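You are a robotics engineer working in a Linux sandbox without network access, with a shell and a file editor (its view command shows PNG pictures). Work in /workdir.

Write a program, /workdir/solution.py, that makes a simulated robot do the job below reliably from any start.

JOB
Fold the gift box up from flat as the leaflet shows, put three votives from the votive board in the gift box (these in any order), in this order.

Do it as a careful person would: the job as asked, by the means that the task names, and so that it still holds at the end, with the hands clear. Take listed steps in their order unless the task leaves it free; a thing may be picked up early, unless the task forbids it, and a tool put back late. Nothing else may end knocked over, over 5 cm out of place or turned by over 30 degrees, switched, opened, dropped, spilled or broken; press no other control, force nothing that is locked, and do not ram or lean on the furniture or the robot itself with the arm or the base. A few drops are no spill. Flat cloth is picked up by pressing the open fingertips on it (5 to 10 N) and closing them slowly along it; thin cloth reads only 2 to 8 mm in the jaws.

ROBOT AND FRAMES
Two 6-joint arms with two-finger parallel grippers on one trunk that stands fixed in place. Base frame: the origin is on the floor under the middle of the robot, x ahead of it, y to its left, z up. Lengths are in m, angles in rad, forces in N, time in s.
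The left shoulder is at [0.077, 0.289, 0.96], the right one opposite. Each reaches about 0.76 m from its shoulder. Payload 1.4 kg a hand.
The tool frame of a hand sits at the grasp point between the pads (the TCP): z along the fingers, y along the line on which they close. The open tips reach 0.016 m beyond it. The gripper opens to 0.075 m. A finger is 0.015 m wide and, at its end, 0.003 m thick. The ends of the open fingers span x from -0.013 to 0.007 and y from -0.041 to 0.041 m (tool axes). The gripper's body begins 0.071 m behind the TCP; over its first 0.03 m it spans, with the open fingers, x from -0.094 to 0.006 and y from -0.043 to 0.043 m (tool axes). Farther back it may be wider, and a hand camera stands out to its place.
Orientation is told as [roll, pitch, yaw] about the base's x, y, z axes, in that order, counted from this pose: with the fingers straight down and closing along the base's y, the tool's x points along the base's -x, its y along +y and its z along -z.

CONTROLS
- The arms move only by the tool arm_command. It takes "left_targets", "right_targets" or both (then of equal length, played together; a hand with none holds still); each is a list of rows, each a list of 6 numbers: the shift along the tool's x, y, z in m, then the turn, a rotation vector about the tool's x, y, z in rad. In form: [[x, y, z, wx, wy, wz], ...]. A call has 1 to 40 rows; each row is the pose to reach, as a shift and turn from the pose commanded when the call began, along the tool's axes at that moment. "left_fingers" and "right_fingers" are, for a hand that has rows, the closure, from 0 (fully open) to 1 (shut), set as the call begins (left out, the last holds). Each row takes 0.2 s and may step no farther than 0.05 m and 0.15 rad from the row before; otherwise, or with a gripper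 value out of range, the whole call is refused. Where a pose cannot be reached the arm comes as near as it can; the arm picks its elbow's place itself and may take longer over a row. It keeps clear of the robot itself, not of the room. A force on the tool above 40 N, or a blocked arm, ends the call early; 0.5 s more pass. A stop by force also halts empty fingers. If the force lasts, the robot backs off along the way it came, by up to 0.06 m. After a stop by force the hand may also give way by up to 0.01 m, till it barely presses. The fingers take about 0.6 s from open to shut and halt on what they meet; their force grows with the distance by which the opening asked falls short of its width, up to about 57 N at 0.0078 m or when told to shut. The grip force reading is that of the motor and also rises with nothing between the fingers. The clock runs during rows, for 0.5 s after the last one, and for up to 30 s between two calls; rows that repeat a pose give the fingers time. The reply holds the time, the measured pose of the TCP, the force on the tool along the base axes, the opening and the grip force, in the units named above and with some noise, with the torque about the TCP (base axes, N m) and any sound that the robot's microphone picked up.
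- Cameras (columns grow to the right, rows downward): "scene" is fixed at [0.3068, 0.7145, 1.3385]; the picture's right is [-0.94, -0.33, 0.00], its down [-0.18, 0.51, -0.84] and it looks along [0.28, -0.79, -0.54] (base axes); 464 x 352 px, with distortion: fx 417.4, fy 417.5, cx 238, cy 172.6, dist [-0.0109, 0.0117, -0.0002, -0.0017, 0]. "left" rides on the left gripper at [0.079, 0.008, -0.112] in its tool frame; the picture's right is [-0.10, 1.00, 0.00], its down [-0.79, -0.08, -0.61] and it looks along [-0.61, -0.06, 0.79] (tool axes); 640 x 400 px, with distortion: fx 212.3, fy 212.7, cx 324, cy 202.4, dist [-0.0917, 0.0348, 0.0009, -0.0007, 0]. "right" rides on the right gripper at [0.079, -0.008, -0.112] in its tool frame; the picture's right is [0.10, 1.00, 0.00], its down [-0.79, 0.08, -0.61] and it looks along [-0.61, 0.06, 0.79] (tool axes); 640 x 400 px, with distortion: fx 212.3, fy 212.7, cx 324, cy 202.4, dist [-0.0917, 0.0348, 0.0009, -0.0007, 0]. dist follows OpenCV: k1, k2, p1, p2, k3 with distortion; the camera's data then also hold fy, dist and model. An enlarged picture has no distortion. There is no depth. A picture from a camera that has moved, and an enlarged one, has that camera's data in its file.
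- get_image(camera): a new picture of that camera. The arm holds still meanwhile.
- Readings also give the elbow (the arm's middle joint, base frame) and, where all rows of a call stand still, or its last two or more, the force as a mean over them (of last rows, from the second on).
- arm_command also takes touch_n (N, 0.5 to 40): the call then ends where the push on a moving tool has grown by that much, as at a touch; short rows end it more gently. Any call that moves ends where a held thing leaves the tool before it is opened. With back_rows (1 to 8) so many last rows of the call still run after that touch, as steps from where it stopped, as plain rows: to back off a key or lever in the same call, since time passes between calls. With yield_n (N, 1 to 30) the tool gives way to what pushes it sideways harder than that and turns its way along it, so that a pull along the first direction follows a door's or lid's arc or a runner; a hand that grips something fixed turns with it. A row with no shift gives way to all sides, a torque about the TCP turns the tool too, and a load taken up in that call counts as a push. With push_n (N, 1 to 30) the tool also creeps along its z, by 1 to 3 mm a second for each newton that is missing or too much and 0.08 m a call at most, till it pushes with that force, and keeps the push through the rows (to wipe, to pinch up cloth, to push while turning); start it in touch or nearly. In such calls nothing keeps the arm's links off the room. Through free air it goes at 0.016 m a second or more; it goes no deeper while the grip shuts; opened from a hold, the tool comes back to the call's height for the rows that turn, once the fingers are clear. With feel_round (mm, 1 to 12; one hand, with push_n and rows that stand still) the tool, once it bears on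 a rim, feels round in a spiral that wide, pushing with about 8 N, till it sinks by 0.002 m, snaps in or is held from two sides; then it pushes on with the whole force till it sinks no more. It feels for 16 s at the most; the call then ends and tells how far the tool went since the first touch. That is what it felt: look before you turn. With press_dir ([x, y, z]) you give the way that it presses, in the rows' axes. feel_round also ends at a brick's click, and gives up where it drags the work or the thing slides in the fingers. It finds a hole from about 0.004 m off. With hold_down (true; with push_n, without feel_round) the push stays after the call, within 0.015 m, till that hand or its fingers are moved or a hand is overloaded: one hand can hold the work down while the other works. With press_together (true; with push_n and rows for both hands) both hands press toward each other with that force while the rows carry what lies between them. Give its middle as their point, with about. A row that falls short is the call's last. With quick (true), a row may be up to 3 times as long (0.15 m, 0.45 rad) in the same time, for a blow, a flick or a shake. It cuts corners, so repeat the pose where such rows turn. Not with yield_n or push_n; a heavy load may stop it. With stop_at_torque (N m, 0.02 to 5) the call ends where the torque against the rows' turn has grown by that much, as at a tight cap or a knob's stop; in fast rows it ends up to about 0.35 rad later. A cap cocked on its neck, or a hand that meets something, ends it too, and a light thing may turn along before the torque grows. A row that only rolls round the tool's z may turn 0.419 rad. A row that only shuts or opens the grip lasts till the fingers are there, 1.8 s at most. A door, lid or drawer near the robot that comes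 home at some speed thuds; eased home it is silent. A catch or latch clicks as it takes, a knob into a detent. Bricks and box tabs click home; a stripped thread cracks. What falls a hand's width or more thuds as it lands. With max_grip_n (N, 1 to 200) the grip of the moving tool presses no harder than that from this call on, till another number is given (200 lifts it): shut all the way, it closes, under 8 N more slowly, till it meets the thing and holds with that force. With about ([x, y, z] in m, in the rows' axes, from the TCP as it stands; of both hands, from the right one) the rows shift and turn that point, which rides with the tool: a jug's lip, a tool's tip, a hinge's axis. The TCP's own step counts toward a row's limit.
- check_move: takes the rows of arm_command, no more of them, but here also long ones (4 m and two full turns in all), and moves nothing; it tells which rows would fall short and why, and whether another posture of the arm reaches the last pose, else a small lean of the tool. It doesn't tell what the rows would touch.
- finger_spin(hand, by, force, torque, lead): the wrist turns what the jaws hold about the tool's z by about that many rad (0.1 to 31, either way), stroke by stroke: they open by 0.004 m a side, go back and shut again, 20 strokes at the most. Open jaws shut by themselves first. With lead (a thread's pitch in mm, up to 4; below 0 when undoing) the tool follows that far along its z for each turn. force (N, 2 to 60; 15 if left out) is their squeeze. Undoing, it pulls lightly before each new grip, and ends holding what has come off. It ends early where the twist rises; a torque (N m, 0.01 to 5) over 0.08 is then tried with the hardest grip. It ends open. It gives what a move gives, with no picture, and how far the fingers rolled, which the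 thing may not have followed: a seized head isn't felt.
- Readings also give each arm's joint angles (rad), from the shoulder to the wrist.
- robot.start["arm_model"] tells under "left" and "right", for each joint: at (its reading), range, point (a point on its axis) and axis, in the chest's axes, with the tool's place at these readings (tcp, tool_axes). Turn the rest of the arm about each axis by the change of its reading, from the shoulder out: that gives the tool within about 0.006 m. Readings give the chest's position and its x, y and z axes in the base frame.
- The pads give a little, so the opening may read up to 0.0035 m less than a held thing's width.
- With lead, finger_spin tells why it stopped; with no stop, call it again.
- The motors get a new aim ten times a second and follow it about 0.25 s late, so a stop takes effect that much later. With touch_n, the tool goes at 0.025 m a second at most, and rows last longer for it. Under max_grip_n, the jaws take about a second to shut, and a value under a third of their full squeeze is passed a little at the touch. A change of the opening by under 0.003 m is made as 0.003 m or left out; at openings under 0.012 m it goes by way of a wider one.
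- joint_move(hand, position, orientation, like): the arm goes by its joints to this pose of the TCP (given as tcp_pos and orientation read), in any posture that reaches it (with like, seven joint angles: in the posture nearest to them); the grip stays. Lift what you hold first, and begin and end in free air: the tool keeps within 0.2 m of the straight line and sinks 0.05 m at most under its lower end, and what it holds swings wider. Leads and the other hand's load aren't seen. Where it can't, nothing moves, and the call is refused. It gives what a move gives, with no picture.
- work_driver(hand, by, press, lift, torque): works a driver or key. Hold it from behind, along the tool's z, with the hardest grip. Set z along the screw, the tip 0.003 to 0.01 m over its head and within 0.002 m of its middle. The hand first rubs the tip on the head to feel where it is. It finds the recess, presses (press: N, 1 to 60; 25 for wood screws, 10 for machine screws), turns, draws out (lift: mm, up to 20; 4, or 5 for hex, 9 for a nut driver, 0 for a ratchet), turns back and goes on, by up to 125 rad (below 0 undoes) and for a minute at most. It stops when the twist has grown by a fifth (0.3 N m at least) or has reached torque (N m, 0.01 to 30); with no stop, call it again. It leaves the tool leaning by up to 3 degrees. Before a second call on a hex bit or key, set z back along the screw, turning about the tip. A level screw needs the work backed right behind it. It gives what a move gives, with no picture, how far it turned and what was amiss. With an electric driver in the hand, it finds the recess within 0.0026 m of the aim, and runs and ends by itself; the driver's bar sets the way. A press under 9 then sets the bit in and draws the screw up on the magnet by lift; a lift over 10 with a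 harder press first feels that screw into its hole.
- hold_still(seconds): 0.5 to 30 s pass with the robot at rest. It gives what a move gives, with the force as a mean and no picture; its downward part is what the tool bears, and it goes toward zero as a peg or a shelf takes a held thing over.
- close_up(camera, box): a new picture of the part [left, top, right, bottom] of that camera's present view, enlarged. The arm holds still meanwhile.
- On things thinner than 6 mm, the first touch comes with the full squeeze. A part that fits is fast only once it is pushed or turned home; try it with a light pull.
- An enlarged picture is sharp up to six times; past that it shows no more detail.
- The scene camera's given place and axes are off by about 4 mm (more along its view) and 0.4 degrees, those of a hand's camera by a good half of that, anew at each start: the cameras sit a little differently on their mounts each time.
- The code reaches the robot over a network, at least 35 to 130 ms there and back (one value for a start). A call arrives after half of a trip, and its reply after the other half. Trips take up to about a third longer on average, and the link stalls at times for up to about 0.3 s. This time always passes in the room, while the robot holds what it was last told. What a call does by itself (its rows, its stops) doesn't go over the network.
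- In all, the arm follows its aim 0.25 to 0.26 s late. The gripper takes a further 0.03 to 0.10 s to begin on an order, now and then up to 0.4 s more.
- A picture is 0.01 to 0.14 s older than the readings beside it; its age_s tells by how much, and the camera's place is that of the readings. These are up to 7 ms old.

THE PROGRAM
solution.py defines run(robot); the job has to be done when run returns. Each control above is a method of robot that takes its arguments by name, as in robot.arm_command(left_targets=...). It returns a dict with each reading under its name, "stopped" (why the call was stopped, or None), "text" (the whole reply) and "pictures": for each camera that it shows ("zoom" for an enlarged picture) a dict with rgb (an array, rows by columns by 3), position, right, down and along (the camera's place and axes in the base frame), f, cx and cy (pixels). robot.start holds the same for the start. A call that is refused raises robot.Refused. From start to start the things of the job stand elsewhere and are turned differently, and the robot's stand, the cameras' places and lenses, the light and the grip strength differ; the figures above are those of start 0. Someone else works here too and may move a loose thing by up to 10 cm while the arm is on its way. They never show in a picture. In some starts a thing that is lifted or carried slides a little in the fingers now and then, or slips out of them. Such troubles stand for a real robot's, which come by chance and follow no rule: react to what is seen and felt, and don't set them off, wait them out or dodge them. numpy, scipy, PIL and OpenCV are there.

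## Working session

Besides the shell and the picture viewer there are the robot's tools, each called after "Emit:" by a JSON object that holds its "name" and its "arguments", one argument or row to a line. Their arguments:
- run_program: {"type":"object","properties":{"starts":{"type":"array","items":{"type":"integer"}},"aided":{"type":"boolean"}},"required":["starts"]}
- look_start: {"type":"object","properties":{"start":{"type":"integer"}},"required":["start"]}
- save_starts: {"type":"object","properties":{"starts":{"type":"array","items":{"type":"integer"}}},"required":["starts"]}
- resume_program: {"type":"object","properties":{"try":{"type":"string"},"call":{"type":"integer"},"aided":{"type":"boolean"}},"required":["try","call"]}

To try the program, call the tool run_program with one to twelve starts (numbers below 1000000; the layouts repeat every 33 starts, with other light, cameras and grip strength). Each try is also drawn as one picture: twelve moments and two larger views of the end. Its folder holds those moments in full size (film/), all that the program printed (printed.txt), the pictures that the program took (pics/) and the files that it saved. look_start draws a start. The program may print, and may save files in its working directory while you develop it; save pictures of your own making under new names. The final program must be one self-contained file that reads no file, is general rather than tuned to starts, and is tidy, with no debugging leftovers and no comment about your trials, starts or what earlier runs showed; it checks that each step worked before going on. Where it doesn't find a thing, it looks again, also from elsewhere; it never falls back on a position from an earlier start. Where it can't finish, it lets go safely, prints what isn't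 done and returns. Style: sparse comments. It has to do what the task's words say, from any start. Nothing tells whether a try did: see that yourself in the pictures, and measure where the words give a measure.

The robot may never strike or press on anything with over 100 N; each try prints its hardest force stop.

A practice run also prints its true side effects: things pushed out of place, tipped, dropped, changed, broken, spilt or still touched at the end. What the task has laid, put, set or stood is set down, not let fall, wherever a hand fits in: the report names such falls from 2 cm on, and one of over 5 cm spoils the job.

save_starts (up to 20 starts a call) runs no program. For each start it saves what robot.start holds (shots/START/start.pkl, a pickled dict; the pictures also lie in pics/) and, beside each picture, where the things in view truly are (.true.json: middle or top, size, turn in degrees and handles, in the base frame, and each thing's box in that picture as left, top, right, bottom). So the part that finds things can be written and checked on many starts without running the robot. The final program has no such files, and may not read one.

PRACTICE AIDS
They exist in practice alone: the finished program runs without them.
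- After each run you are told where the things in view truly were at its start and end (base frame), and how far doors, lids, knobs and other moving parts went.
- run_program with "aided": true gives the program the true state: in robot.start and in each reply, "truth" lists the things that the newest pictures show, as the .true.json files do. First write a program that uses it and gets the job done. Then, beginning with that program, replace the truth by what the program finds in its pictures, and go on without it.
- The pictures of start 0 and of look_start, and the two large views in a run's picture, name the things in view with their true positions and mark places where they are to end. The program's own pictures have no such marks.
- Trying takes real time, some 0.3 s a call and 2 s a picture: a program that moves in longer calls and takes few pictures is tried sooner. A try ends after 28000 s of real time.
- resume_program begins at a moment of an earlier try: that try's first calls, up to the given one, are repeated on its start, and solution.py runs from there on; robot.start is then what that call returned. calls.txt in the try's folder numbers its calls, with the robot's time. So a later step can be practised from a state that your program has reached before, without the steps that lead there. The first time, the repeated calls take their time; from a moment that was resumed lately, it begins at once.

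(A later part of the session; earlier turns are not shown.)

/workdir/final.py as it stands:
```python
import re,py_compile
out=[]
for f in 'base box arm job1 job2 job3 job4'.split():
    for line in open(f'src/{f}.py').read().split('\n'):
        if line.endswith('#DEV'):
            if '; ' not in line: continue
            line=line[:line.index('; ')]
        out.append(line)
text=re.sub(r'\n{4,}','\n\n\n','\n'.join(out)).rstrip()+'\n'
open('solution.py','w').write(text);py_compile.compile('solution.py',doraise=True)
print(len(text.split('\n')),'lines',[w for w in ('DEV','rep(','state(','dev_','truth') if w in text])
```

```bash
cd /workdir; grep -n -B8 -A12 "left the tool\|left tool\|held thing" runs/106_start236/log.txt | cut -c1-210; cp -r src old/src_106
```

```text
249-   c2_15: +[-130.7 -19.9 53.0] -[-92.7 -19.8 74.5] al -29.5 w 43.7 N 0 F [-6  1  0] fw=90 lbe=90 lfe=90 liw=10 low=91 lwt=25 rbe=90 rfe=90 riw=90 row=90 rwt=89 box 0.447 0.158 -77
250-   c2_30: +[-126.5 -20.0 49.5] -[-88.3 -19.9 70.7] al -29.1 w 43.7 N 0 F [-4 -1  3] fw=90 lbe=90 lfe=90 liw=10 low=90 lwt=39 rbe=90 rfe=90 riw=90 row=90 rwt=89 box 0.447 0.158 -77
251-   c2_45: +[-122.9 -20.1 44.0] -[-84.3 -19.9 65.3] al -28.9 w 44.1 N 0 F [-4 -1  4] fw=90 lbe=90 lfe=90 liw=10 low=90 lwt=56 rbe=90 rfe=90 riw=90 row=90 rwt=89 box 0.447 0.158 -77
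252-   c2_60: +[-121.9 -19.8 39.9] -[-83.1 -19.8 60.8] al -28.3 w 44.1 N 0 F [-2  1  5] fw=90 lbe=90 lfe=90 liw=10 low=90 lwt=69 rbe=90 rfe=90 riw=90 row=90 rwt=89 box 0.447 0.158 -77
253-   c2_75: +[-121.8 -19.7 33.2] -[-82.8 -19.4 53.9] al -28.0 w 44.1 N 1 F [-1  0  5] fw=90 lbe=90 lfe=90 liw=9 low=90 lwt=89 rbe=90 rfe=90 riw=90 row=90 rwt=89 box 0.447 0.158 -77
254-   c2_90: +[-122.1 -19.2 28.5] -[-83.0 -19.2 49.0] al -27.7 w 44.1 N 1 F [-1  0  8] fw=90 lbe=90 lfe=90 liw=12 low=90 lwt=100 rbe=90 rfe=90 riw=90 row=90 rwt=89 box 0.447 0.158 -77
255-   c2_100: +[-119.8 -19.0 26.6] -[-80.7 -18.8 47.1] al -27.8 w 44.1 N 2 F [-1 -1  8] fw=90 lbe=90 lfe=90 liw=14 low=90 lwt=100 rbe=90 rfe=90 riw=90 row=90 rwt=89 box 0.447 0.158 -77
256-   c3_47: +[-108.1 -17.7 29.7] -[-73.7 -18.1 42.0] al -19.7 w 36.5 N 1 F [1 0 3] fw=90 lbe=90 lfe=90 liw=20 low=90 lwt=100 rbe=90 rfe=90 riw=90 row=90 rwt=89 box 0.447 0.158 -77
257:  TEXT stopped in row 3 (left hand): the held thing left the tool; the commanded pose is now the measured one
258-   c3_44: +[-105.0 -18.5 33.6] -[-78.1 -18.5 38.7] al -10.8 w 27.4 N 2 F [0 0 2] fw=90 lbe=90 lfe=90 liw=33 low=90 lwt=100 rbe=90 rfe=90 riw=90 row=90 rwt=89 box 0.447 0.158 -77
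259-   c3_36: +[-104.1 -18.3 31.0] -[-76.9 -18.4 34.2] al -6.6 w 27.4 N 2 F [-2 -3  6] fw=89 lbe=90 lfe=90 liw=38 low=90 lwt=100 rbe=90 rfe=90 riw=90 row=90 rwt=89 box 0.447 0.158 -77
260-   c3_27: +[-103.5 -16.9 24.2] -[-78.9 -17.0 26.2] al -4.6 w 24.7 N 3 F [-2 -3  5] fw=89 lbe=90 lfe=90 liw=52 low=90 lwt=100 rbe=90 rfe=90 riw=90 row=90 rwt=89 box 0.447 0.158 -77
261-   c3_18: +[-103.3 -16.6 19.2] -[-79.4 -16.7 19.6] al -0.9 w 23.9 N 2 F [-2 -1  4] fw=89 lbe=90 lfe=90 liw=58 low=90 lwt=99 rbe=90 rfe=90 riw=90 row=90 rwt=89 box 0.447 0.158 -77
262-> rolled_2 #465 clicks 0 fw=89 lbe=90 lfe=90 liw=58 low=90 lwt=99 rbe=90 rfe=90 riw=90 row=90 rwt=89 box 0.447 0.158 -77
263-   squeezed: +[-103.4 -15.7 22.8] -[-95.0 -15.8 22.8] al 0.3 w 8.4 N 38 F [-1  1  1] fw=89 lbe=90 lfe=90 liw=111 low=90 lwt=69 rbe=90 rfe=90 riw=91 row=90 rwt=89 box 0.447 0.157 -78
264-   eased: +[-106.7 -15.4 23.6] -[-94.2 -15.5 23.6] al 0.1 w 12.5 N 0 F [ 0  0 -1] fw=89 lbe=90 lfe=90 liw=106 low=90 lwt=71 rbe=90 rfe=90 riw=91 row=90 rwt=89 box 0.447 0.157 -78
265-   light: +[-105.2 -15.3 23.7] -[-96.5 -15.4 23.7] al 0.2 w 8.7 N 31 F [0 0 0] fw=89 lbe=90 lfe=90 liw=106 low=90 lwt=74 rbe=90 rfe=90 riw=91 row=90 rwt=89 box 0.447 0.157 -78
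266-  TEXT heard: click, click
267-   slid: +[-106.6 -17.8 15.1] -[-97.9 -17.9 15.1] al 0.5 w 8.7 N 31 F [ 1 -1 30] fw=89 lbe=90 lfe=90 liw=100 low=90 lwt=80 rbe=90 rfe=90 riw=91 row=90 rwt=89 box 0.447 0.157 -78
268-   top11: +[-99.1 -0.5 55.4] -[-99.1 -0.5 55.4] al 0.3 w 0.0 N 36 F [ 0  0 13] fw=89 lbe=90 lfe=90 liw=94 low=90 lwt=85 rbe=90 rfe=90 riw=91 row=90 rwt=89 box 0.447 0.157 -78
269-   top22: +[-98.9 -0.9 53.3] -[-98.9 -0.9 53.3] al 0.2 w 0.0 N 36 F [ 1  1 23] fw=89 lbe=90 lfe=90 liw=90 low=90 lwt=90 rbe=90 rfe=90 riw=91 row=90 rwt=89 box 0.447 0.157 -78
```

```bash
cd /workdir; python3 final.py; cp solution.py old/final_107.py; grep -n "print(" solution.py; grep -n "#" solution.py; python3 -m pyflakes solution.py 2>&1 | head; awk 'length>150' solution.py | wc -l
```

```text
1600 lines []
1571:                print(f"The {side} hand could not be taken away: {why}")
1589:                print(f"Trouble in {name}: {why}")
1592:            print("Not done: " + ", ".join(name for name, _ in steps[i:]))
1595:    print("The box is folded and holds three votives.")
212:        # The votives' labels would pass for the table.
455:# With its elbow straighter than this, an arm sways.
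813:        # The table is known to be there, and free, only about as far as the blank lay.
1082:                # An edge that lies flat on the table takes a firmer pinch.
1130:        # A long wall that leans inward blocks the ear and the flap.
1330:        # A flap that stays down is blocked by an ear.
1545:            # One that slipped and fell in is taken up again and set down in its place.
python3.13: No module named pyflakes
0
```

Emit:
{"name": "run_program", "arguments": {
  "starts": [297,300,303,306,309,312,315,318,321,324,327]
}}

```text
start 297: the program ran to its end; ended at 1045 s after 608 calls; force stops 0; side effects: none; picture: runs/107_start297/film.png
truly, at the start (base frame, m): gift box middle [0.524, 0.099, 0.741], turned -117.0 degrees; votive middle [0.525, -0.219, 0.769], turned -80.0 degrees; gift box inside top [0.528, 0.097, 0.743], turned -117.0 degrees; votive middle [0.611, -0.204, 0.769], turned -80.0 degrees; votive middle [0.696, -0.188, 0.769], turned -80.0 degrees; gift box right front ear middle [0.395, 0.024, 0.741], turned to 0.0 degrees (shut 90.0, open 0.0); gift box front wall middle [0.45, 0.137, 0.741], turned to -0.0 degrees (shut 90.0, open 0.0); gift box right outer wall middle [0.466, -0.017, 0.741], turned to 0.0 degrees (shut 90.0, open 0.0); gift box right inner wall middle [0.439, -0.07, 0.741], turned to -0.0 degrees (shut 90.0, open 0.0); gift box right wall top middle [0.452, -0.044, 0.741], turned to -0.0 degrees (shut 90.0, open 0.0); gift box left front ear middle [0.507, 0.247, 0.741], turned to -0.0 degrees (shut 90.0, open 0.0); gift box right back ear middle [0.541, -0.049, 0.741], turned to 0.0 degrees (shut 90.0, open 0.0); gift box back wall middle [0.598, 0.062, 0.741], turned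 to -0.0 degrees (shut 90.0, open 0.0); votive board middle [0.611, -0.204, 0.743], turned -80.0 degrees; gift box left outer wall middle [0.582, 0.215, 0.741], turned to 0.0 degrees (shut 90.0, open 0.0); gift box left wall top middle [0.596, 0.242, 0.741], turned to -0.0 degrees (shut 90.0, open 0.0)
truly, at the end (base frame, m): gift box middle [0.443, -0.053, 0.741], turned 88.0 degrees; votive middle [0.442, 0.007, 0.766], turned 1.0 degrees; gift box inside top [0.439, -0.053, 0.743], turned 88.0 degrees; votive middle [0.439, -0.056, 0.766], turned 5.0 degrees; votive middle [0.436, -0.124, 0.766], turned -3.0 degrees; gift box left wall top middle [0.44, -0.153, 0.795], turned to 89.8 degrees (shut 90.0, open 0.0); gift box left outer wall middle [0.44, -0.156, 0.768], turned to 89.5 degrees (shut 90.0, open 0.0); gift box left inner wall middle [0.44, -0.149, 0.769], turned to 89.4 degrees (shut 90.0, open 0.0); gift box back wall middle [0.387, -0.051, 0.768], turned to 90.6 degrees (shut 90.0, open 0.0); gift box front wall middle [0.499, -0.054, 0.768], turned to 89.4 degrees (shut 90.0, open 0.0); votive board middle [0.611, -0.204, 0.743], turned -80.0 degrees; mailing box middle [0.662, 0.519, 0.762], turned -83.0 degrees; gift box right wall top middle [0.445, 0.047, 0.795], turned to 88.6 degrees (shut 90.0, open 0.0)
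truly, parts that move: gift box right front ear turns from 90 (shut) to 0 (open) degrees: 0 at the start, -29.4 to 163.9 on the way, 89.5 at the end; gift box front wall turns from 90 (shut) to 0 (open) degrees: -0 at the start, -0 to 150 on the way, 89.4 at the end; gift box right outer wall turns from 90 (shut) to 0 (open) degrees: 0 at the start, -1.8 to 90.5 on the way, 89.5 at the end; gift box right inner wall turns from 90 (shut) to 0 (open) degrees: -0 at the start, -0 to 109.7 on the way, 90.6 at the end; gift box right wall top turns from 90 (shut) to 0 (open) degrees: -0 at the start, -0 to 99.2 on the way, 88.6 at the end; gift box left front ear turns from 90 (shut) to 0 (open) degrees: -0 at the start, -29.4 to 172 on the way, 89.5 at the end; gift box right back ear turns from 90 (shut) to 0 (open) degrees: 0 at the start, -43.6 to 167.4 on the way, 89.5 at the end; gift box back wall turns from 90 (shut) to 0 (open) degrees: -0 at the start, -0 to 153.9 on the way, 90.6 at the end
The box is folded and holds three votives.

start 300: the program ran to its end; ended at 1066 s after 644 calls; force stops 0; side effects: none; picture: runs/107_start300/film.png
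truly, at the start (base frame, m): gift box middle [0.454, 0.12, 0.741], turned -102.0 degrees; votive middle [0.535, -0.159, 0.769], turned 99.0 degrees; gift box inside top [0.457, 0.119, 0.743], turned -102.0 degrees; votive middle [0.363, -0.186, 0.769], turned 99.0 degrees; votive middle [0.449, -0.172, 0.769], turned 99.0 degrees; votive board middle [0.449, -0.172, 0.743], turned 99.0 degrees; gift box right inner wall middle [0.416, -0.065, 0.741], turned to -0.0 degrees (shut 90.0, open 0.0); gift box right wall top middle [0.421, -0.036, 0.741], turned to -0.0 degrees (shut 90.0, open 0.0); gift box right outer wall middle [0.427, -0.007, 0.741], turned to 0.0 degrees (shut 90.0, open 0.0); gift box right front ear middle [0.348, 0.015, 0.741], turned to -0.0 degrees (shut 90.0, open 0.0); gift box front wall middle [0.372, 0.137, 0.741], turned to -0.0 degrees (shut 90.0, open 0.0); gift box right back ear middle [0.509, -0.018, 0.741], turned to -0.0 degrees (shut 90.0, open 0.0); gift box left front ear middle [0.398, 0.259, 0.741], turned to -0.0 degrees (shut 90.0, open 0.0); gift box left outer wall middle [0.48, 0.248, 0.741], turned to 0.0 degrees (shut 90.0, open 0.0); gift box back wall middle [0.535, 0.104, 0.741], turned to -0.0 degrees (shut 90.0, open 0.0); gift box left wall top middle [0.486, 0.277, 0.741], turned to -0.0 degrees (shut 90.0, open 0.0)
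truly, at the end (base frame, m): gift box middle [0.398, 0.003, 0.741], turned 89.0 degrees; votive middle [0.397, 0.062, 0.766], turned 171.0 degrees; gift box inside top [0.394, 0.003, 0.743], turned 89.0 degrees; votive middle [0.396, 0.002, 0.766], turned 169.0 degrees; votive middle [0.394, -0.058, 0.766], turned 179.0 degrees; gift box left wall top middle [0.397, -0.098, 0.795], turned to 88.8 degrees (shut 90.0, open 0.0); mailing box middle [0.485, 0.542, 0.762], turned -35.0 degrees; votive board middle [0.449, -0.173, 0.743], turned 99.0 degrees; gift box left outer wall middle [0.396, -0.101, 0.768], turned to 89.5 degrees (shut 90.0, open 0.0); gift box left inner wall middle [0.397, -0.094, 0.769], turned to 90.4 degrees (shut 90.0, open 0.0); gift box right wall top middle [0.4, 0.103, 0.795], turned to 90.3 degrees (shut 90.0, open 0.0); gift box right outer wall middle [0.4, 0.106, 0.768], turned to 89.5 degrees (shut 90.0, open 0.0); gift box right inner wall middle [0.4, 0.099, 0.768], turned to 89.0 degrees (shut 90.0, open 0.0); gift box back wall middle [0.342, 0.004, 0.768], turned to 90.7 degrees (shut 90.0, open 0.0); gift box front wall middle [0.455, 0.002, 0.768], turned to 89.4 degrees (shut 90.0, open 0.0)
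truly, parts that move: gift box right inner wall turns from 90 (shut) to 0 (open) degrees: -0 at the start, -0 to 107.1 on the way, 89 at the end; gift box right wall top turns from 90 (shut) to 0 (open) degrees: -0 at the start, -0 to 100.3 on the way, 90.3 at the end; gift box right outer wall turns from 90 (shut) to 0 (open) degrees: 0 at the start, -2.3 to 90.5 on the way, 89.5 at the end; gift box right front ear turns from 90 (shut) to 0 (open) degrees: -0 at the start, -73.8 to 172 on the way, 89.5 at the end; gift box front wall turns from 90 (shut) to 0 (open) degrees: -0 at the start, -0 to 162.5 on the way, 89.4 at the end; gift box right back ear turns from 90 (shut) to 0 (open) degrees: -0 at the start, -77.2 to 167.8 on the way, 89.5 at the end; gift box left front ear turns from 90 (shut) to 0 (open) degrees: -0 at the start, -73.8 to 171.3 on the way, 89.5 at the end; gift box left outer wall turns from 90 (shut) to 0 (open) degrees: 0 at the start, 0 to 90.6 on the way, 89.5 at the end
The box is folded and holds three votives.

start 303: the program ran to its end; ended at 1023 s after 627 calls; force stops 0; side effects: none; picture: runs/107_start303/film.png
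truly, at the start (base frame, m): gift box middle [0.519, 0.256, 0.741], turned -68.0 degrees; votive middle [0.492, -0.139, 0.769], turned -148.0 degrees; gift box inside top [0.522, 0.258, 0.743], turned -68.0 degrees; votive middle [0.539, -0.212, 0.769], turned -148.0 degrees; votive middle [0.445, -0.065, 0.769], turned -148.0 degrees; gift box front wall middle [0.442, 0.225, 0.741], turned to -0.0 degrees (shut 90.0, open 0.0); gift box right front ear middle [0.49, 0.11, 0.741], turned to 0.0 degrees (shut 90.0, open 0.0); gift box left front ear middle [0.396, 0.34, 0.741], turned to -0.0 degrees (shut 90.0, open 0.0); gift box right outer wall middle [0.568, 0.136, 0.741], turned to 0.0 degrees (shut 90.0, open 0.0); gift box left outer wall middle [0.469, 0.376, 0.741], turned to 0.0 degrees (shut 90.0, open 0.0); gift box right wall top middle [0.579, 0.108, 0.741], turned to -0.0 degrees (shut 90.0, open 0.0); gift box left wall top middle [0.458, 0.404, 0.741], turned to -0.0 degrees (shut 90.0, open 0.0); gift box right inner wall middle [0.591, 0.081, 0.741], turned to -0.0 degrees (shut 90.0, open 0.0); gift box back wall middle [0.596, 0.288, 0.741], turned to -0.0 degrees (shut 90.0, open 0.0); gift box left inner wall middle [0.447, 0.431, 0.741], turned to -0.0 degrees (shut 90.0, open 0.0); gift box right back ear middle [0.642, 0.172, 0.741], turned to -0.0 degrees (shut 90.0, open 0.0)
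truly, at the end (base frame, m): gift box middle [0.444, 0.132, 0.741], turned 88.0 degrees; votive middle [0.44, 0.183, 0.766], turned -158.0 degrees; gift box inside top [0.44, 0.133, 0.743], turned 88.0 degrees; votive middle [0.436, 0.123, 0.766], turned -118.0 degrees; votive middle [0.44, 0.061, 0.766], turned -68.0 degrees; gift box right wall top middle [0.447, 0.233, 0.795], turned to 88.4 degrees (shut 90.0, open 0.0); gift box right outer wall middle [0.447, 0.236, 0.768], turned to 89.5 degrees (shut 90.0, open 0.0); gift box right inner wall middle [0.447, 0.229, 0.769], turned to 90.9 degrees (shut 90.0, open 0.0); gift box back wall middle [0.388, 0.134, 0.768], turned to 90.3 degrees (shut 90.0, open 0.0); votive board middle [0.492, -0.139, 0.743], turned -148.0 degrees; gift box front wall middle [0.501, 0.131, 0.768], turned to 89.4 degrees (shut 90.0, open 0.0); mailing box middle [0.602, 0.615, 0.762], turned 6.0 degrees; gift box left wall top middle [0.442, 0.032, 0.795], turned to 88.6 degrees (shut 90.0, open 0.0)
truly, parts that move: gift box front wall turns from 90 (shut) to 0 (open) degrees: -0 at the start, -0 to 162.4 on the way, 89.4 at the end; gift box right front ear turns from 90 (shut) to 0 (open) degrees: 0 at the start, -74.3 to 167.6 on the way, 89.5 at the end; gift box left front ear turns from 90 (shut) to 0 (open) degrees: -0 at the start, -74.3 to 172 on the way, 89.5 at the end; gift box right outer wall turns from 90 (shut) to 0 (open) degrees: 0 at the start, -4.4 to 90.5 on the way, 89.5 at the end; gift box left outer wall turns from 90 (shut) to 0 (open) degrees: 0 at the start, -6.1 to 90.5 on the way, 89.5 at the end; gift box right wall top turns from 90 (shut) to 0 (open) degrees: -0 at the start, -0 to 99.9 on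 the way, 88.4 at the end; gift box left wall top turns from 90 (shut) to 0 (open) degrees: -0 at the start, -0 to 100 on the way, 88.6 at the end; gift box right inner wall turns from 90 (shut) to 0 (open) degrees: -0 at the start, -0 to 109.7 on the way, 90.9 at the end
The box is folded and holds three votives.

start 306: the program ran to its end; ended at 974 s after 609 calls; force stops 0; side effects: none; picture: runs/107_start306/film.png
truly, at the start (base frame, m): gift box middle [0.526, 0.204, 0.741], turned -86.0 degrees; votive middle [0.567, -0.192, 0.769], turned -157.0 degrees; gift box inside top [0.53, 0.204, 0.743], turned -86.0 degrees; votive middle [0.602, -0.272, 0.769], turned -157.0 degrees; votive middle [0.533, -0.112, 0.769], turned -157.0 degrees; gift box front wall middle [0.443, 0.198, 0.741], turned to -0.0 degrees (shut 90.0, open 0.0); gift box right front ear middle [0.454, 0.074, 0.741], turned to 0.0 degrees (shut 90.0, open 0.0); gift box left front ear middle [0.435, 0.322, 0.741], turned to 0.0 degrees (shut 90.0, open 0.0); gift box right outer wall middle [0.536, 0.075, 0.741], turned to 0.0 degrees (shut 90.0, open 0.0); gift box right wall top middle [0.538, 0.045, 0.741], turned to -0.0 degrees (shut 90.0, open 0.0); gift box left outer wall middle [0.516, 0.334, 0.741], turned to 0.0 degrees (shut 90.0, open 0.0); gift box right inner wall middle [0.54, 0.015, 0.741], turned to -0.0 degrees (shut 90.0, open 0.0); gift box left wall top middle [0.514, 0.364, 0.741], turned to -0.0 degrees (shut 90.0, open 0.0); gift box back wall middle [0.609, 0.21, 0.741], turned to -0.0 degrees (shut 90.0, open 0.0); gift box right back ear middle [0.617, 0.086, 0.741], turned to -0.0 degrees (shut 90.0, open 0.0); gift box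 left inner wall middle [0.512, 0.393, 0.741], turned to -0.0 degrees (shut 90.0, open 0.0)
truly, at the end (base frame, m): gift box middle [0.477, 0.064, 0.741], turned 87.0 degrees; votive middle [0.473, 0.126, 0.766], turned -135.0 degrees; gift box inside top [0.473, 0.064, 0.743], turned 87.0 degrees; votive middle [0.477, 0.069, 0.766], turned -114.0 degrees; votive middle [0.467, -0.001, 0.766], turned -80.0 degrees; gift box right wall top middle [0.481, 0.164, 0.795], turned to 90.2 degrees (shut 90.0, open 0.0); gift box right outer wall middle [0.482, 0.168, 0.768], turned to 89.5 degrees (shut 90.0, open 0.0); gift box right inner wall middle [0.481, 0.161, 0.768], turned to 89.1 degrees (shut 90.0, open 0.0); mailing box middle [0.574, 0.579, 0.762], turned -87.0 degrees; votive board middle [0.567, -0.193, 0.743], turned -157.0 degrees; gift box left wall top middle [0.472, -0.036, 0.795], turned to 87.7 degrees (shut 90.0, open 0.0); gift box left outer wall middle [0.472, -0.039, 0.768], turned to 89.5 degrees (shut 90.0, open 0.0); gift box left inner wall middle [0.472, -0.032, 0.769], turned to 91.6 degrees (shut 90.0, open 0.0); gift box back wall middle [0.42, 0.067, 0.768], turned to 89.4 degrees (shut 90.0, open 0.0)
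truly, parts that move: gift box front wall turns from 90 (shut) to 0 (open) degrees: -0 at the start, -0 to 148.1 on the way, 89.4 at the end; gift box right front ear turns from 90 (shut) to 0 (open) degrees: 0 at the start, -24.1 to 165.5 on the way, 89.5 at the end; gift box left front ear turns from 90 (shut) to 0 (open) degrees: 0 at the start, -24.1 to 163.3 on the way, 89.5 at the end; gift box right outer wall turns from 90 (shut) to 0 (open) degrees: 0 at the start, -1.9 to 90.5 on the way, 89.5 at the end; gift box right wall top turns from 90 (shut) to 0 (open) degrees: -0 at the start, -0 to 99 on the way, 90.2 at the end; gift box left outer wall turns from 90 (shut) to 0 (open) degrees: 0 at the start, -0.9 to 90.6 on the way, 89.5 at the end; gift box right inner wall turns from 90 (shut) to 0 (open) degrees: -0 at the start, -0 to 105.2 on the way, 89.1 at the end; gift box left wall top turns from 90 (shut) to 0 (open) degrees: -0 at the start, -0 to 99.7 on the way, 87.7 at the end
The box is folded and holds three votives.

start 309: the program ran to its end; ended at 1016 s after 629 calls; force stops 1, the hardest at 44 N; side effects: none; picture: runs/107_start309/film.png
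truly, at the start (base frame, m): gift box middle [0.442, 0.194, 0.741], turned -88.0 degrees; votive middle [0.404, -0.104, 0.769], turned -88.0 degrees; gift box inside top [0.446, 0.194, 0.743], turned -88.0 degrees; votive middle [0.578, -0.098, 0.769], turned -88.0 degrees; votive middle [0.491, -0.101, 0.769], turned -88.0 degrees; gift box front wall middle [0.359, 0.191, 0.741], turned to -0.0 degrees (shut 90.0, open 0.0); gift box right front ear middle [0.365, 0.066, 0.741], turned to -0.0 degrees (shut 90.0, open 0.0); gift box left front ear middle [0.355, 0.315, 0.741], turned to -0.0 degrees (shut 90.0, open 0.0); gift box right outer wall middle [0.447, 0.064, 0.741], turned to 0.0 degrees (shut 90.0, open 0.0); gift box left outer wall middle [0.436, 0.324, 0.741], turned to 0.0 degrees (shut 90.0, open 0.0); gift box right wall top middle [0.449, 0.034, 0.741], turned to -0.0 degrees (shut 90.0, open 0.0); gift box back wall middle [0.525, 0.198, 0.741], turned to -0.0 degrees (shut 90.0, open 0.0); gift box left wall top middle [0.435, 0.354, 0.741], turned to -0.0 degrees (shut 90.0, open 0.0); gift box right inner wall middle [0.45, 0.005, 0.741], turned to -0.0 degrees (shut 90.0, open 0.0); gift box right back ear middle [0.529, 0.073, 0.741], turned to -0.0 degrees (shut 90.0, open 0.0); gift box left inner wall middle [0.434, 0.383, 0.741], turned to -0.0 degrees (shut 90.0, open 0.0)
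truly, at the end (base frame, m): gift box middle [0.403, 0.069, 0.741], turned 88.0 degrees; votive middle [0.405, 0.131, 0.766], turned -35.0 degrees; gift box inside top [0.399, 0.069, 0.743], turned 88.0 degrees; votive middle [0.401, 0.072, 0.766], turned -14.0 degrees; votive middle [0.397, 0.011, 0.766], turned -19.0 degrees; gift box right wall top middle [0.406, 0.169, 0.794], turned to 90.7 degrees (shut 90.0, open 0.0); mailing box middle [0.523, 0.532, 0.762], turned 177.0 degrees; gift box right outer wall middle [0.406, 0.173, 0.768], turned to 89.5 degrees (shut 90.0, open 0.0); gift box right inner wall middle [0.406, 0.166, 0.768], turned to 88.5 degrees (shut 90.0, open 0.0); gift box left wall top middle [0.399, -0.031, 0.795], turned to 88.6 degrees (shut 90.0, open 0.0); gift box left outer wall middle [0.399, -0.034, 0.768], turned to 89.5 degrees (shut 90.0, open 0.0); votive board middle [0.491, -0.101, 0.743], turned -88.0 degrees; gift box left inner wall middle [0.4, -0.027, 0.769], turned to 90.7 degrees (shut 90.0, open 0.0); gift box back wall middle [0.346, 0.071, 0.768], turned to 90.5 degrees (shut 90.0, open 0.0); gift box front wall middle [0.459, 0.067, 0.768], turned to 89.6 degrees (shut 90.0, open 0.0)
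truly, parts that move: gift box front wall turns from 90 (shut) to 0 (open) degrees: -0 at the start, -0 to 158.8 on the way, 89.6 at the end; gift box right front ear turns from 90 (shut) to 0 (open) degrees: -0 at the start, -59.3 to 172 on the way, 89.5 at the end; gift box left front ear turns from 90 (shut) to 0 (open) degrees: -0 at the start, -59.3 to 172 on the way, 89.5 at the end; gift box right outer wall turns from 90 (shut) to 0 (open) degrees: 0 at the start, -4.5 to 90.5 on the way, 89.5 at the end; gift box left outer wall turns from 90 (shut) to 0 (open) degrees: 0 at the start, -1.4 to 90.5 on the way, 89.5 at the end; gift box right wall top turns from 90 (shut) to 0 (open) degrees: -0 at the start, -0 to 99.9 on the way, 90.7 at the end; gift box back wall turns from 90 (shut) to 0 (open) degrees: -0 at the start, -0 to 154.9 on the way, 90.5 at the end; gift box left wall top turns from 90 (shut) to 0 (open) degrees: -0 at the start, -0 to 99.8 on the way, 88.6 at the end
The box is folded and holds three votives.

start 312: the program ran to its end; ended at 1097 s after 655 calls; force stops 0; side effects: none; picture: runs/107_start312/film.png
truly, at the start (base frame, m): gift box middle [0.493, 0.194, 0.741], turned -62.0 degrees; votive middle [0.512, -0.181, 0.769], turned -131.0 degrees; gift box inside top [0.496, 0.196, 0.743], turned -62.0 degrees; votive middle [0.577, -0.238, 0.769], turned -131.0 degrees; votive middle [0.446, -0.124, 0.769], turned -131.0 degrees; gift box front wall middle [0.419, 0.154, 0.741], turned to -0.0 degrees (shut 90.0, open 0.0); gift box left front ear middle [0.362, 0.265, 0.741], turned to -0.0 degrees (shut 90.0, open 0.0); gift box right front ear middle [0.48, 0.045, 0.741], turned to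 -0.0 degrees (shut 90.0, open 0.0); gift box left outer wall middle [0.431, 0.308, 0.741], turned to 0.0 degrees (shut 90.0, open 0.0); gift box right outer wall middle [0.554, 0.079, 0.741], turned to 0.0 degrees (shut 90.0, open 0.0); gift box left wall top middle [0.417, 0.335, 0.741], turned to -0.0 degrees (shut 90.0, open 0.0); gift box right wall top middle [0.568, 0.053, 0.741], turned to -0.0 degrees (shut 90.0, open 0.0); gift box left inner wall middle [0.403, 0.36, 0.741], turned to -0.0 degrees (shut 90.0, open 0.0); gift box right inner wall middle [0.582, 0.027, 0.741], turned to -0.0 degrees (shut 90.0, open 0.0); gift box back wall middle [0.566, 0.233, 0.741], turned to -0.0 degrees (shut 90.0, open 0.0); gift box left back ear middle [0.506, 0.342, 0.741], turned to 0.0 degrees (shut 90.0, open 0.0)
truly, at the end (base frame, m): gift box middle [0.418, 0.094, 0.741], turned 91.0 degrees; votive middle [0.416, 0.154, 0.766], turned -87.0 degrees; gift box inside top [0.414, 0.094, 0.743], turned 91.0 degrees; votive middle [0.418, 0.098, 0.766], turned -67.0 degrees; votive middle [0.417, 0.035, 0.766], turned -53.0 degrees; gift box right wall top middle [0.416, 0.194, 0.795], turned to 88.7 degrees (shut 90.0, open 0.0); gift box right outer wall middle [0.416, 0.198, 0.768], turned to 89.5 degrees (shut 90.0, open 0.0); gift box right inner wall middle [0.416, 0.191, 0.769], turned to 90.5 degrees (shut 90.0, open 0.0); votive board middle [0.512, -0.181, 0.743], turned -131.0 degrees; gift box left wall top middle [0.421, -0.006, 0.795], turned to 89.1 degrees (shut 90.0, open 0.0); gift box back wall middle [0.362, 0.093, 0.768], turned to 90.6 degrees (shut 90.0, open 0.0); gift box left outer wall middle [0.421, -0.009, 0.768], turned to 89.5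 degrees (shut 90.0, open 0.0); gift box left inner wall middle [0.42, -0.002, 0.769], turned to 90.1 degrees (shut 90.0, open 0.0); mailing box middle [0.639, 0.523, 0.762], turned -167.0 degrees; gift box front wall middle [0.474, 0.096, 0.768], turned to 90.4 degrees (shut 90.0, open 0.0)
truly, parts that move: gift box front wall turns from 90 (shut) to 0 (open) degrees: -0 at the start, -0 to 158.9 on the way, 90.4 at the end; gift box left front ear turns from 90 (shut) to 0 (open) degrees: -0 at the start, -59.7 to 172 on the way, 89.5 at the end; gift box right front ear turns from 90 (shut) to 0 (open) degrees: -0 at the start, -59.7 to 168.3 on the way, 89.5 at the end; gift box left outer wall turns from 90 (shut) to 0 (open) degrees: 0 at the start, -2.5 to 90.6 on the way, 89.5 at the end; gift box right outer wall turns from 90 (shut) to 0 (open) degrees: 0 at the start, -5.7 to 90.6 on the way, 89.5 at the end; gift box left wall top turns from 90 (shut) to 0 (open) degrees: -0 at the start, -0 to 99.9 on the way, 89.1 at the end; gift box right wall top turns from 90 (shut) to 0 (open) degrees: -0 at the start, -0 to 100.1 on the way, 88.7 at the end; gift box left inner wall turns from 90 (shut) to 0 (open) degrees: -0 at the start, -0 to 108 on the way, 90.1 at the end
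The box is folded and holds three votives.

start 315: the program ran to its end; ended at 1038 s after 646 calls; force stops 0; side effects: none; picture: runs/107_start315/film.png
truly, at the start (base frame, m): gift box middle [0.531, 0.186, 0.741], turned -69.0 degrees; votive middle [0.575, -0.194, 0.769], turned -157.0 degrees; gift box inside top [0.535, 0.187, 0.743], turned -69.0 degrees; votive middle [0.541, -0.114, 0.769], turned -157.0 degrees; votive middle [0.609, -0.274, 0.769], turned -157.0 degrees; gift box front wall middle [0.454, 0.156, 0.741], turned to -0.0 degrees (shut 90.0, open 0.0); gift box left front ear middle [0.41, 0.273, 0.741], turned to -0.0 degrees (shut 90.0, open 0.0); gift box right front ear middle [0.5, 0.04, 0.741], turned to -0.0 degrees (shut 90.0, open 0.0); gift box left outer wall middle [0.485, 0.307, 0.741], turned to 0.0 degrees (shut 90.0, open 0.0); gift box left wall top middle [0.474, 0.335, 0.741], turned to -0.0 degrees (shut 90.0, open 0.0); gift box left inner wall middle [0.463, 0.363, 0.741], turned to -0.0 degrees (shut 90.0, open 0.0); gift box right outer wall middle [0.578, 0.065, 0.741], turned to 0.0 degrees (shut 90.0, open 0.0); gift box right wall top middle [0.589, 0.037, 0.741], turned to -0.0 degrees (shut 90.0, open 0.0); gift box back wall middle [0.609, 0.216, 0.741], turned to -0.0 degrees (shut 90.0, open 0.0); gift box right inner wall middle [0.599, 0.009, 0.741], turned to -0.0 degrees (shut 90.0, open 0.0); gift box left back ear middle [0.563, 0.332, 0.741], turned to 0.0 degrees (shut 90.0, open 0.0)
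truly, at the end (base frame, m): gift box middle [0.46, 0.054, 0.741], turned 89.0 degrees; votive middle [0.461, 0.114, 0.766], turned -115.0 degrees; gift box inside top [0.456, 0.055, 0.743], turned 89.0 degrees; votive middle [0.458, 0.053, 0.766], turned -95.0 degrees; votive middle [0.457, -0.009, 0.766], turned -76.0 degrees; gift box right wall top middle [0.462, 0.155, 0.795], turned to 89.0 degrees (shut 90.0, open 0.0); gift box left wall top middle [0.457, -0.046, 0.795], turned to 89.7 degrees (shut 90.0, open 0.0); gift box right outer wall middle [0.462, 0.158, 0.768], turned to 89.5 degrees (shut 90.0, open 0.0); mailing box middle [0.58, 0.552, 0.762], turned 38.0 degrees; gift box right inner wall middle [0.462, 0.151, 0.769], turned to 90.2 degrees (shut 90.0, open 0.0); gift box left outer wall middle [0.457, -0.049, 0.768], turned to 89.5 degrees (shut 90.0, open 0.0); votive board middle [0.575, -0.194, 0.743], turned -157.0 degrees; gift box left inner wall middle [0.457, -0.042, 0.769], turned to 89.6 degrees (shut 90.0, open 0.0); gift box back wall middle [0.404, 0.056, 0.768], turned to 90.6 degrees (shut 90.0, open 0.0)
truly, parts that move: gift box front wall turns from 90 (shut) to 0 (open) degrees: -0 at the start, -0 to 156.5 on the way, 89.4 at the end; gift box left front ear turns from 90 (shut) to 0 (open) degrees: -0 at the start, -52.8 to 170 on the way, 89.5 at the end; gift box right front ear turns from 90 (shut) to 0 (open) degrees: -0 at the start, -52.8 to 171.2 on the way, 89.5 at the end; gift box left outer wall turns from 90 (shut) to 0 (open) degrees: 0 at the start, -0.1 to 90.5 on the way, 89.5 at the end; gift box left wall top turns from 90 (shut) to 0 (open) degrees: -0 at the start, -0 to 98.9 on the way, 89.7 at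 the end; gift box left inner wall turns from 90 (shut) to 0 (open) degrees: -0 at the start, -0 to 107.2 on the way, 89.6 at the end; gift box right outer wall turns from 90 (shut) to 0 (open) degrees: 0 at the start, -5 to 90.5 on the way, 89.5 at the end; gift box right wall top turns from 90 (shut) to 0 (open) degrees: -0 at the start, -0 to 98.9 on the way, 89 at the end
The box is folded and holds three votives.

start 318: the program ran to its end; ended at 1075 s after 657 calls; force stops 1, the hardest at 40 N; side effects: none; picture: runs/107_start318/film.png
truly, at the start (base frame, m): gift box middle [0.488, 0.06, 0.741], turned -88.0 degrees; votive middle [0.445, -0.266, 0.769], turned -78.0 degrees; gift box inside top [0.492, 0.061, 0.743], turned -88.0 degrees; votive middle [0.615, -0.23, 0.769], turned -78.0 degrees; votive middle [0.53, -0.248, 0.769], turned -78.0 degrees; gift box right front ear middle [0.41, -0.067, 0.741], turned to -0.0 degrees (shut 90.0, open 0.0); gift box front wall middle [0.405, 0.058, 0.741], turned to -0.0 degrees (shut 90.0, open 0.0); gift box right inner wall middle [0.494, -0.129, 0.741], turned to -0.0 degrees (shut 90.0, open 0.0); gift box right wall top middle [0.493, -0.099, 0.741], turned to -0.0 degrees (shut 90.0, open 0.0); gift box left front ear middle [0.403, 0.182, 0.741], turned to -0.0 degrees (shut 90.0, open 0.0); votive board middle [0.53, -0.248, 0.743], turned -78.0 degrees; gift box right outer wall middle [0.492, -0.069, 0.741], turned to 0.0 degrees (shut 90.0, open 0.0); gift box left outer wall middle [0.484, 0.19, 0.741], turned to 0.0 degrees (shut 90.0, open 0.0); gift box right back ear middle [0.574, -0.062, 0.741], turned to -0.0 degrees (shut 90.0, open 0.0); gift box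 left wall top middle [0.483, 0.22, 0.741], turned to -0.0 degrees (shut 90.0, open 0.0); gift box left inner wall middle [0.482, 0.25, 0.741], turned to -0.0 degrees (shut 90.0, open 0.0)
truly, at the end (base frame, m): gift box middle [0.433, -0.067, 0.741], turned 87.0 degrees; votive middle [0.433, -0.004, 0.766], turned 0.0 degrees; gift box inside top [0.429, -0.067, 0.743], turned 87.0 degrees; votive middle [0.432, -0.061, 0.766], turned 8.0 degrees; votive middle [0.421, -0.134, 0.766], turned 0.0 degrees; gift box left wall top middle [0.427, -0.167, 0.795], turned to 88.3 degrees (shut 90.0, open 0.0); gift box left outer wall middle [0.427, -0.171, 0.768], turned to 89.5 degrees (shut 90.0, open 0.0); gift box left inner wall middle [0.427, -0.163, 0.769], turned to 90.9 degrees (shut 90.0, open 0.0); mailing box middle [0.536, 0.424, 0.762], turned 7.0 degrees; votive board middle [0.53, -0.248, 0.743], turned -78.0 degrees; gift box back wall middle [0.376, -0.064, 0.768], turned to 89.4 degrees (shut 90.0, open 0.0); gift box front wall middle [0.489, -0.07, 0.768], turned to 89.4 degrees (shut 90.0, open 0.0); gift box right wall top middle [0.438, 0.033, 0.795], turned to 89.0 degrees (shut 90.0, open 0.0)
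truly, parts that move: gift box right front ear turns from 90 (shut) to 0 (open) degrees: -0 at the start, -68.1 to 155.1 on the way, 89.5 at the end; gift box front wall turns from 90 (shut) to 0 (open) degrees: -0 at the start, -0 to 161.9 on the way, 89.4 at the end; gift box right inner wall turns from 90 (shut) to 0 (open) degrees: -0 at the start, -0 to 110.5 on the way, 90.2 at the end; gift box right wall top turns from 90 (shut) to 0 (open) degrees: -0 at the start, -0 to 98.9 on the way, 89 at the end; gift box left front ear turns from 90 (shut) to 0 (open) degrees: -0 at the start, -68.1 to 154.9 on the way, 89.5 at the end; gift box right outer wall turns from 90 (shut) to 0 (open) degrees: 0 at the start, -4 to 90.5 on the way, 89.5 at the end; gift box left outer wall turns from 90 (shut) to 0 (open) degrees: 0 at the start, -1.8 to 90.6 on the way, 89.5 at the end; gift box right back ear turns from 90 (shut) to 0 (open) degrees: -0 at the start, -45.9 to 164.7 on the way, 89.5 at the end
The box is folded and holds three votives.

start 321: the program ran to its end; ended at 1033 s after 590 calls; force stops 0; side effects: none; picture: runs/107_start321/film.png
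truly, at the start (base frame, m): gift box middle [0.384, 0.117, 0.741], turned -118.0 degrees; votive middle [0.511, -0.206, 0.769], turned 81.0 degrees; gift box inside top [0.387, 0.115, 0.743], turned -118.0 degrees; votive middle [0.339, -0.179, 0.769], turned 81.0 degrees; votive middle [0.425, -0.192, 0.769], turned 81.0 degrees; gift box front wall middle [0.311, 0.157, 0.741], turned to -0.0 degrees (shut 90.0, open 0.0); gift box right front ear middle [0.253, 0.046, 0.741], turned to -0.0 degrees (shut 90.0, open 0.0); gift box right outer wall middle [0.322, 0.003, 0.741], turned to 0.0 degrees (shut 90.0, open 0.0); gift box right wall top middle [0.308, -0.023, 0.741], turned to -0.0 degrees (shut 90.0, open 0.0); gift box back wall middle [0.457, 0.078, 0.741], turned to -0.0 degrees (shut 90.0, open 0.0); gift box left front ear middle [0.371, 0.266, 0.741], turned to -0.0 degrees (shut 90.0, open 0.0); gift box left outer wall middle [0.446, 0.232, 0.741], turned to 0.0 degrees (shut 90.0, open 0.0); gift box right inner wall middle [0.294, -0.049, 0.741], turned to -0.0 degrees (shut 90.0, open 0.0); gift box right back ear middle [0.397, -0.031, 0.741], turned to 0.0 degrees (shut 90.0, open 0.0); gift box left wall top middle [0.46, 0.258, 0.741], turned to -0.0 degrees (shut 90.0, open 0.0); gift box left back ear middle [0.515, 0.188, 0.741], turned to 0.0 degrees (shut 90.0, open 0.0)
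truly, at the end (base frame, m): gift box middle [0.379, -0.003, 0.741], turned 88.0 degrees; votive middle [0.379, 0.055, 0.766], turned 152.0 degrees; gift box inside top [0.375, -0.003, 0.743], turned 88.0 degrees; votive middle [0.377, -0.006, 0.766], turned 155.0 degrees; votive middle [0.375, -0.06, 0.766], turned 153.0 degrees; mailing box middle [0.461, 0.504, 0.762], turned 60.0 degrees; votive board middle [0.425, -0.192, 0.743], turned 81.0 degrees; gift box left wall top middle [0.375, -0.103, 0.795], turned to 90.2 degrees (shut 90.0, open 0.0); gift box left outer wall middle [0.375, -0.106, 0.768], turned to 89.5 degrees (shut 90.0, open 0.0); gift box left inner wall middle [0.375, -0.099, 0.768], turned to 89.1 degrees (shut 90.0, open 0.0); gift box right wall top middle [0.383, 0.097, 0.795], turned to 90.0 degrees (shut 90.0, open 0.0); gift box right outer wall middle [0.383, 0.101, 0.768], turned to 89.5 degrees (shut 90.0, open 0.0); gift box right inner wall middle [0.383, 0.094, 0.768], turned to 89.3 degrees (shut 90.0, open 0.0); gift box back wall middle [0.323, -0.001, 0.768], turned to 90.4 degrees (shut 90.0, open 0.0); gift box front wall middle [0.436, -0.005, 0.768], turned to 89.4 degrees (shut 90.0, open 0.0)
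truly, parts that move: gift box front wall turns from 90 (shut) to 0 (open) degrees: -0 at the start, -0 to 148.5 on the way, 89.4 at the end; gift box right front ear turns from 90 (shut) to 0 (open) degrees: -0 at the start, -25.3 to 170 on the way, 89.5 at the end; gift box right outer wall turns from 90 (shut) to 0 (open) degrees: 0 at the start, -0.8 to 90.5 on the way, 89.5 at the end; gift box right wall top turns from 90 (shut) to 0 (open) degrees: -0 at the start, -0 to 99.3 on the way, 90 at the end; gift box back wall turns from 90 (shut) to 0 (open) degrees: -0 at the start, -0 to 150 on the way, 90.4 at the end; gift box left front ear turns from 90 (shut) to 0 (open) degrees: -0 at the start, -25.3 to 168.4 on the way, 89.5 at the end; gift box left outer wall turns from 90 (shut) to 0 (open) degrees: 0 at the start, 0 to 90.5 on the way, 89.5 at the end; gift box right inner wall turns from 90 (shut) to 0 (open) degrees: -0 at the start, -0 to 106.1 on the way, 89.3 at the end
The box is folded and holds three votives.

start 324: the program ran to its end; ended at 1006 s after 606 calls; force stops 0; side effects: none; picture: runs/107_start324/film.png
truly, at the start (base frame, m): gift box middle [0.373, 0.209, 0.741], turned -72.0 degrees; votive middle [0.535, -0.173, 0.769], turned -100.0 degrees; gift box inside top [0.377, 0.21, 0.743], turned -72.0 degrees; votive middle [0.449, -0.157, 0.769], turned -100.0 degrees; votive middle [0.364, -0.141, 0.769], turned -100.0 degrees; gift box front wall middle [0.294, 0.183, 0.741], turned to -0.0 degrees (shut 90.0, open 0.0); gift box left front ear middle [0.257, 0.303, 0.741], turned to -0.0 degrees (shut 90.0, open 0.0); gift box back wall middle [0.452, 0.234, 0.741], turned to -0.0 degrees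 (shut 90.0, open 0.0); gift box left outer wall middle [0.333, 0.333, 0.741], turned to 0.0 degrees (shut 90.0, open 0.0); gift box right front ear middle [0.333, 0.065, 0.741], turned to -0.0 degrees (shut 90.0, open 0.0); gift box right outer wall middle [0.412, 0.085, 0.741], turned to 0.0 degrees (shut 90.0, open 0.0); gift box left wall top middle [0.324, 0.361, 0.741], turned to -0.0 degrees (shut 90.0, open 0.0); gift box left back ear middle [0.413, 0.352, 0.741], turned to 0.0 degrees (shut 90.0, open 0.0); gift box right wall top middle [0.422, 0.057, 0.741], turned to -0.0 degrees (shut 90.0, open 0.0); gift box left inner wall middle [0.315, 0.389, 0.741], turned to -0.0 degrees (shut 90.0, open 0.0); gift box right back ear middle [0.489, 0.115, 0.741], turned to -0.0 degrees (shut 90.0, open 0.0)
truly, at the end (base frame, m): gift box middle [0.357, 0.036, 0.741], turned 89.0 degrees; votive middle [0.355, 0.097, 0.766], turned -43.0 degrees; gift box inside top [0.353, 0.036, 0.743], turned 89.0 degrees; votive middle [0.355, 0.036, 0.766], turned -26.0 degrees; votive middle [0.351, -0.021, 0.766], turned -26.0 degrees; mailing box middle [0.42, 0.539, 0.762], turned -108.0 degrees; gift box left wall top middle [0.355, -0.064, 0.795], turned to 89.0 degrees (shut 90.0, open 0.0); votive board middle [0.449, -0.157, 0.743], turned -100.0 degrees; gift box left outer wall middle [0.355, -0.068, 0.768], turned to 89.5 degrees (shut 90.0, open 0.0); gift box right wall top middle [0.359, 0.136, 0.795], turned to 89.7 degrees (shut 90.0, open 0.0); gift box left inner wall middle [0.355, -0.06, 0.769], turned to 90.2 degrees (shut 90.0, open 0.0); gift box right outer wall middle [0.359, 0.14, 0.768], turned to 89.5 degrees (shut 90.0, open 0.0); gift box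 right inner wall middle [0.359, 0.132, 0.769], turned to 89.5 degrees (shut 90.0, open 0.0); gift box right front ear middle [0.391, 0.135, 0.767], turned to 89.5 degrees (shut 90.0, open 0.0); gift box back wall middle [0.3, 0.037, 0.768], turned to 90.0 degrees (shut 90.0, open 0.0); gift box front wall middle [0.414, 0.035, 0.768], turned to 89.4 degrees (shut 90.0, open 0.0)
truly, parts that move: gift box front wall turns from 90 (shut) to 0 (open) degrees: -0 at the start, -0 to 148.8 on the way, 89.4 at the end; gift box left front ear turns from 90 (shut) to 0 (open) degrees: -0 at the start, -26.5 to 172 on the way, 89.5 at the end; gift box back wall turns from 90 (shut) to 0 (open) degrees: -0 at the start, -0 to 154.7 on the way, 90 at the end; gift box left outer wall turns from 90 (shut) to 0 (open) degrees: 0 at the start, 0 to 90.5 on the way, 89.5 at the end; gift box right front ear turns from 90 (shut) to 0 (open) degrees: -0 at the start, -26.5 to 168.7 on the way, 89.5 at the end; gift box right outer wall turns from 90 (shut) to 0 (open) degrees: 0 at the start, -4.3 to 90.5 on the way, 89.5 at the end; gift box left wall top turns from 90 (shut) to 0 (open) degrees: -0 at the start, -0 to 99.9 on the way, 89 at the end; gift box left back ear turns from 90 (shut) to 0 (open) degrees: 0 at the start, -46.2 to 169.6 on the way, 89.5 at the end
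The box is folded and holds three votives.

start 327: the program ran to its end; ended at 1034 s after 650 calls; force stops 0; side effects: none; picture: runs/107_start327/film.png
truly, at the start (base frame, m): gift box middle [0.42, 0.187, 0.741], turned -118.0 degrees; votive middle [0.391, -0.147, 0.769], turned -76.0 degrees; gift box inside top [0.424, 0.186, 0.743], turned -118.0 degrees; votive middle [0.475, -0.126, 0.769], turned -76.0 degrees; votive middle [0.56, -0.106, 0.769], turned -76.0 degrees; gift box front wall middle [0.347, 0.227, 0.741], turned to -0.0 degrees (shut 90.0, open 0.0); gift box right front ear middle [0.289, 0.116, 0.741], turned to 0.0 degrees (shut 90.0, open 0.0); gift box right outer wall middle [0.359, 0.073, 0.741], turned to 0.0 degrees (shut 90.0, open 0.0); gift box left front ear middle [0.407, 0.336, 0.741], turned to -0.0 degrees (shut 90.0, open 0.0); gift box right wall top middle [0.345, 0.047, 0.741], turned to -0.0 degrees (shut 90.0, open 0.0); gift box back wall middle [0.493, 0.148, 0.741], turned to -0.0 degrees (shut 90.0, open 0.0); gift box left outer wall middle [0.482, 0.302, 0.741], turned to 0.0 degrees (shut 90.0, open 0.0); gift box right inner wall middle [0.331, 0.021, 0.741], turned to -0.0 degrees (shut 90.0, open 0.0); gift box right back ear middle [0.433, 0.039, 0.741], turned to -0.0 degrees (shut 90.0, open 0.0); gift box left wall top middle [0.496, 0.328, 0.741], turned to -0.0 degrees (shut 90.0, open 0.0); gift box left back ear middle [0.551, 0.259, 0.741], turned to 0.0 degrees (shut 90.0, open 0.0)
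truly, at the end (base frame, m): gift box middle [0.369, 0.032, 0.741], turned 88.0 degrees; votive middle [0.372, 0.089, 0.766], turned -19.0 degrees; gift box inside top [0.365, 0.032, 0.743], turned 88.0 degrees; votive middle [0.367, 0.032, 0.766], turned -6.0 degrees; votive middle [0.361, -0.032, 0.766], turned -11.0 degrees; mailing box middle [0.485, 0.551, 0.762], turned 54.0 degrees; gift box left wall top middle [0.365, -0.069, 0.795], turned to 89.1 degrees (shut 90.0, open 0.0); gift box left outer wall middle [0.365, -0.072, 0.768], turned to 89.5 degrees (shut 90.0, open 0.0); gift box left inner wall middle [0.365, -0.065, 0.769], turned to 90.1 degrees (shut 90.0, open 0.0); gift box right wall top middle [0.373, 0.132, 0.795], turned to 88.7 degrees (shut 90.0, open 0.0); votive board middle [0.475, -0.126, 0.743], turned -77.0 degrees; gift box right outer wall middle [0.373, 0.135, 0.768], turned to 89.5 degrees (shut 90.0, open 0.0); gift box right inner wall middle [0.373, 0.128, 0.769], turned to 90.5 degrees (shut 90.0, open 0.0); gift box right front ear middle [0.405, 0.13, 0.767], turned to 89.5 degrees (shut 90.0, open 0.0); gift box back wall middle [0.313, 0.034, 0.768], turned to 90.2 degrees (shut 90.0, open 0.0); gift box front wall middle [0.426, 0.029, 0.768], turned to 89.4 degrees (shut 90.0, open 0.0)
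truly, parts that move: gift box front wall turns from 90 (shut) to 0 (open) degrees: -0 at the start, -0 to 158.1 on the way, 89.4 at the end; gift box right front ear turns from 90 (shut) to 0 (open) degrees: 0 at the start, -57.4 to 172 on the way, 89.5 at the end; gift box right outer wall turns from 90 (shut) to 0 (open) degrees: 0 at the start, -2.6 to 90.6 on the way, 89.5 at the end; gift box left front ear turns from 90 (shut) to 0 (open) degrees: -0 at the start, -57.4 to 170.8 on the way, 89.5 at the end; gift box right wall top turns from 90 (shut) to 0 (open) degrees: -0 at the start, -0 to 100.1 on the way, 88.7 at the end; gift box back wall turns from 90 (shut) to 0 (open) degrees: -0 at the start, -0 to 152.2 on the way, 90.2 at the end; gift box left outer wall turns from 90 (shut) to 0 (open) degrees: 0 at the start, 0 to 90.5 on the way, 89.5 at the end; gift box right inner wall turns from 90 (shut) to 0 (open) degrees: -0 at the start, -0 to 110.9 on the way, 90.5 at the end
The box is folded and holds three votives.
```

```bash
cd /workdir; ls runs/107_start309 runs/107_start309/film | head -30; for s in 309 318; do grep -n -i "stop\|force" runs/107_start$s/calls.txt | cut -c1-220 | head -5; done; head -3 runs/107_start309/calls.txt | cut -c1-200
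```

```text
runs/107_start309:
calls.txt
film
film.png
pics
printed.txt
solution.py

runs/107_start309/film:
00_0s.png
01_35s.png
02_82s.png
03_117s.png
04_166s.png
05_232s.png
06_358s.png
07_494s.png
08_613s.png
09_719s.png
10_887s.png
11_1016s.png
1 0.8 s joint_move
2 3.1 s arm_command
3 4.9 s arm_command
```

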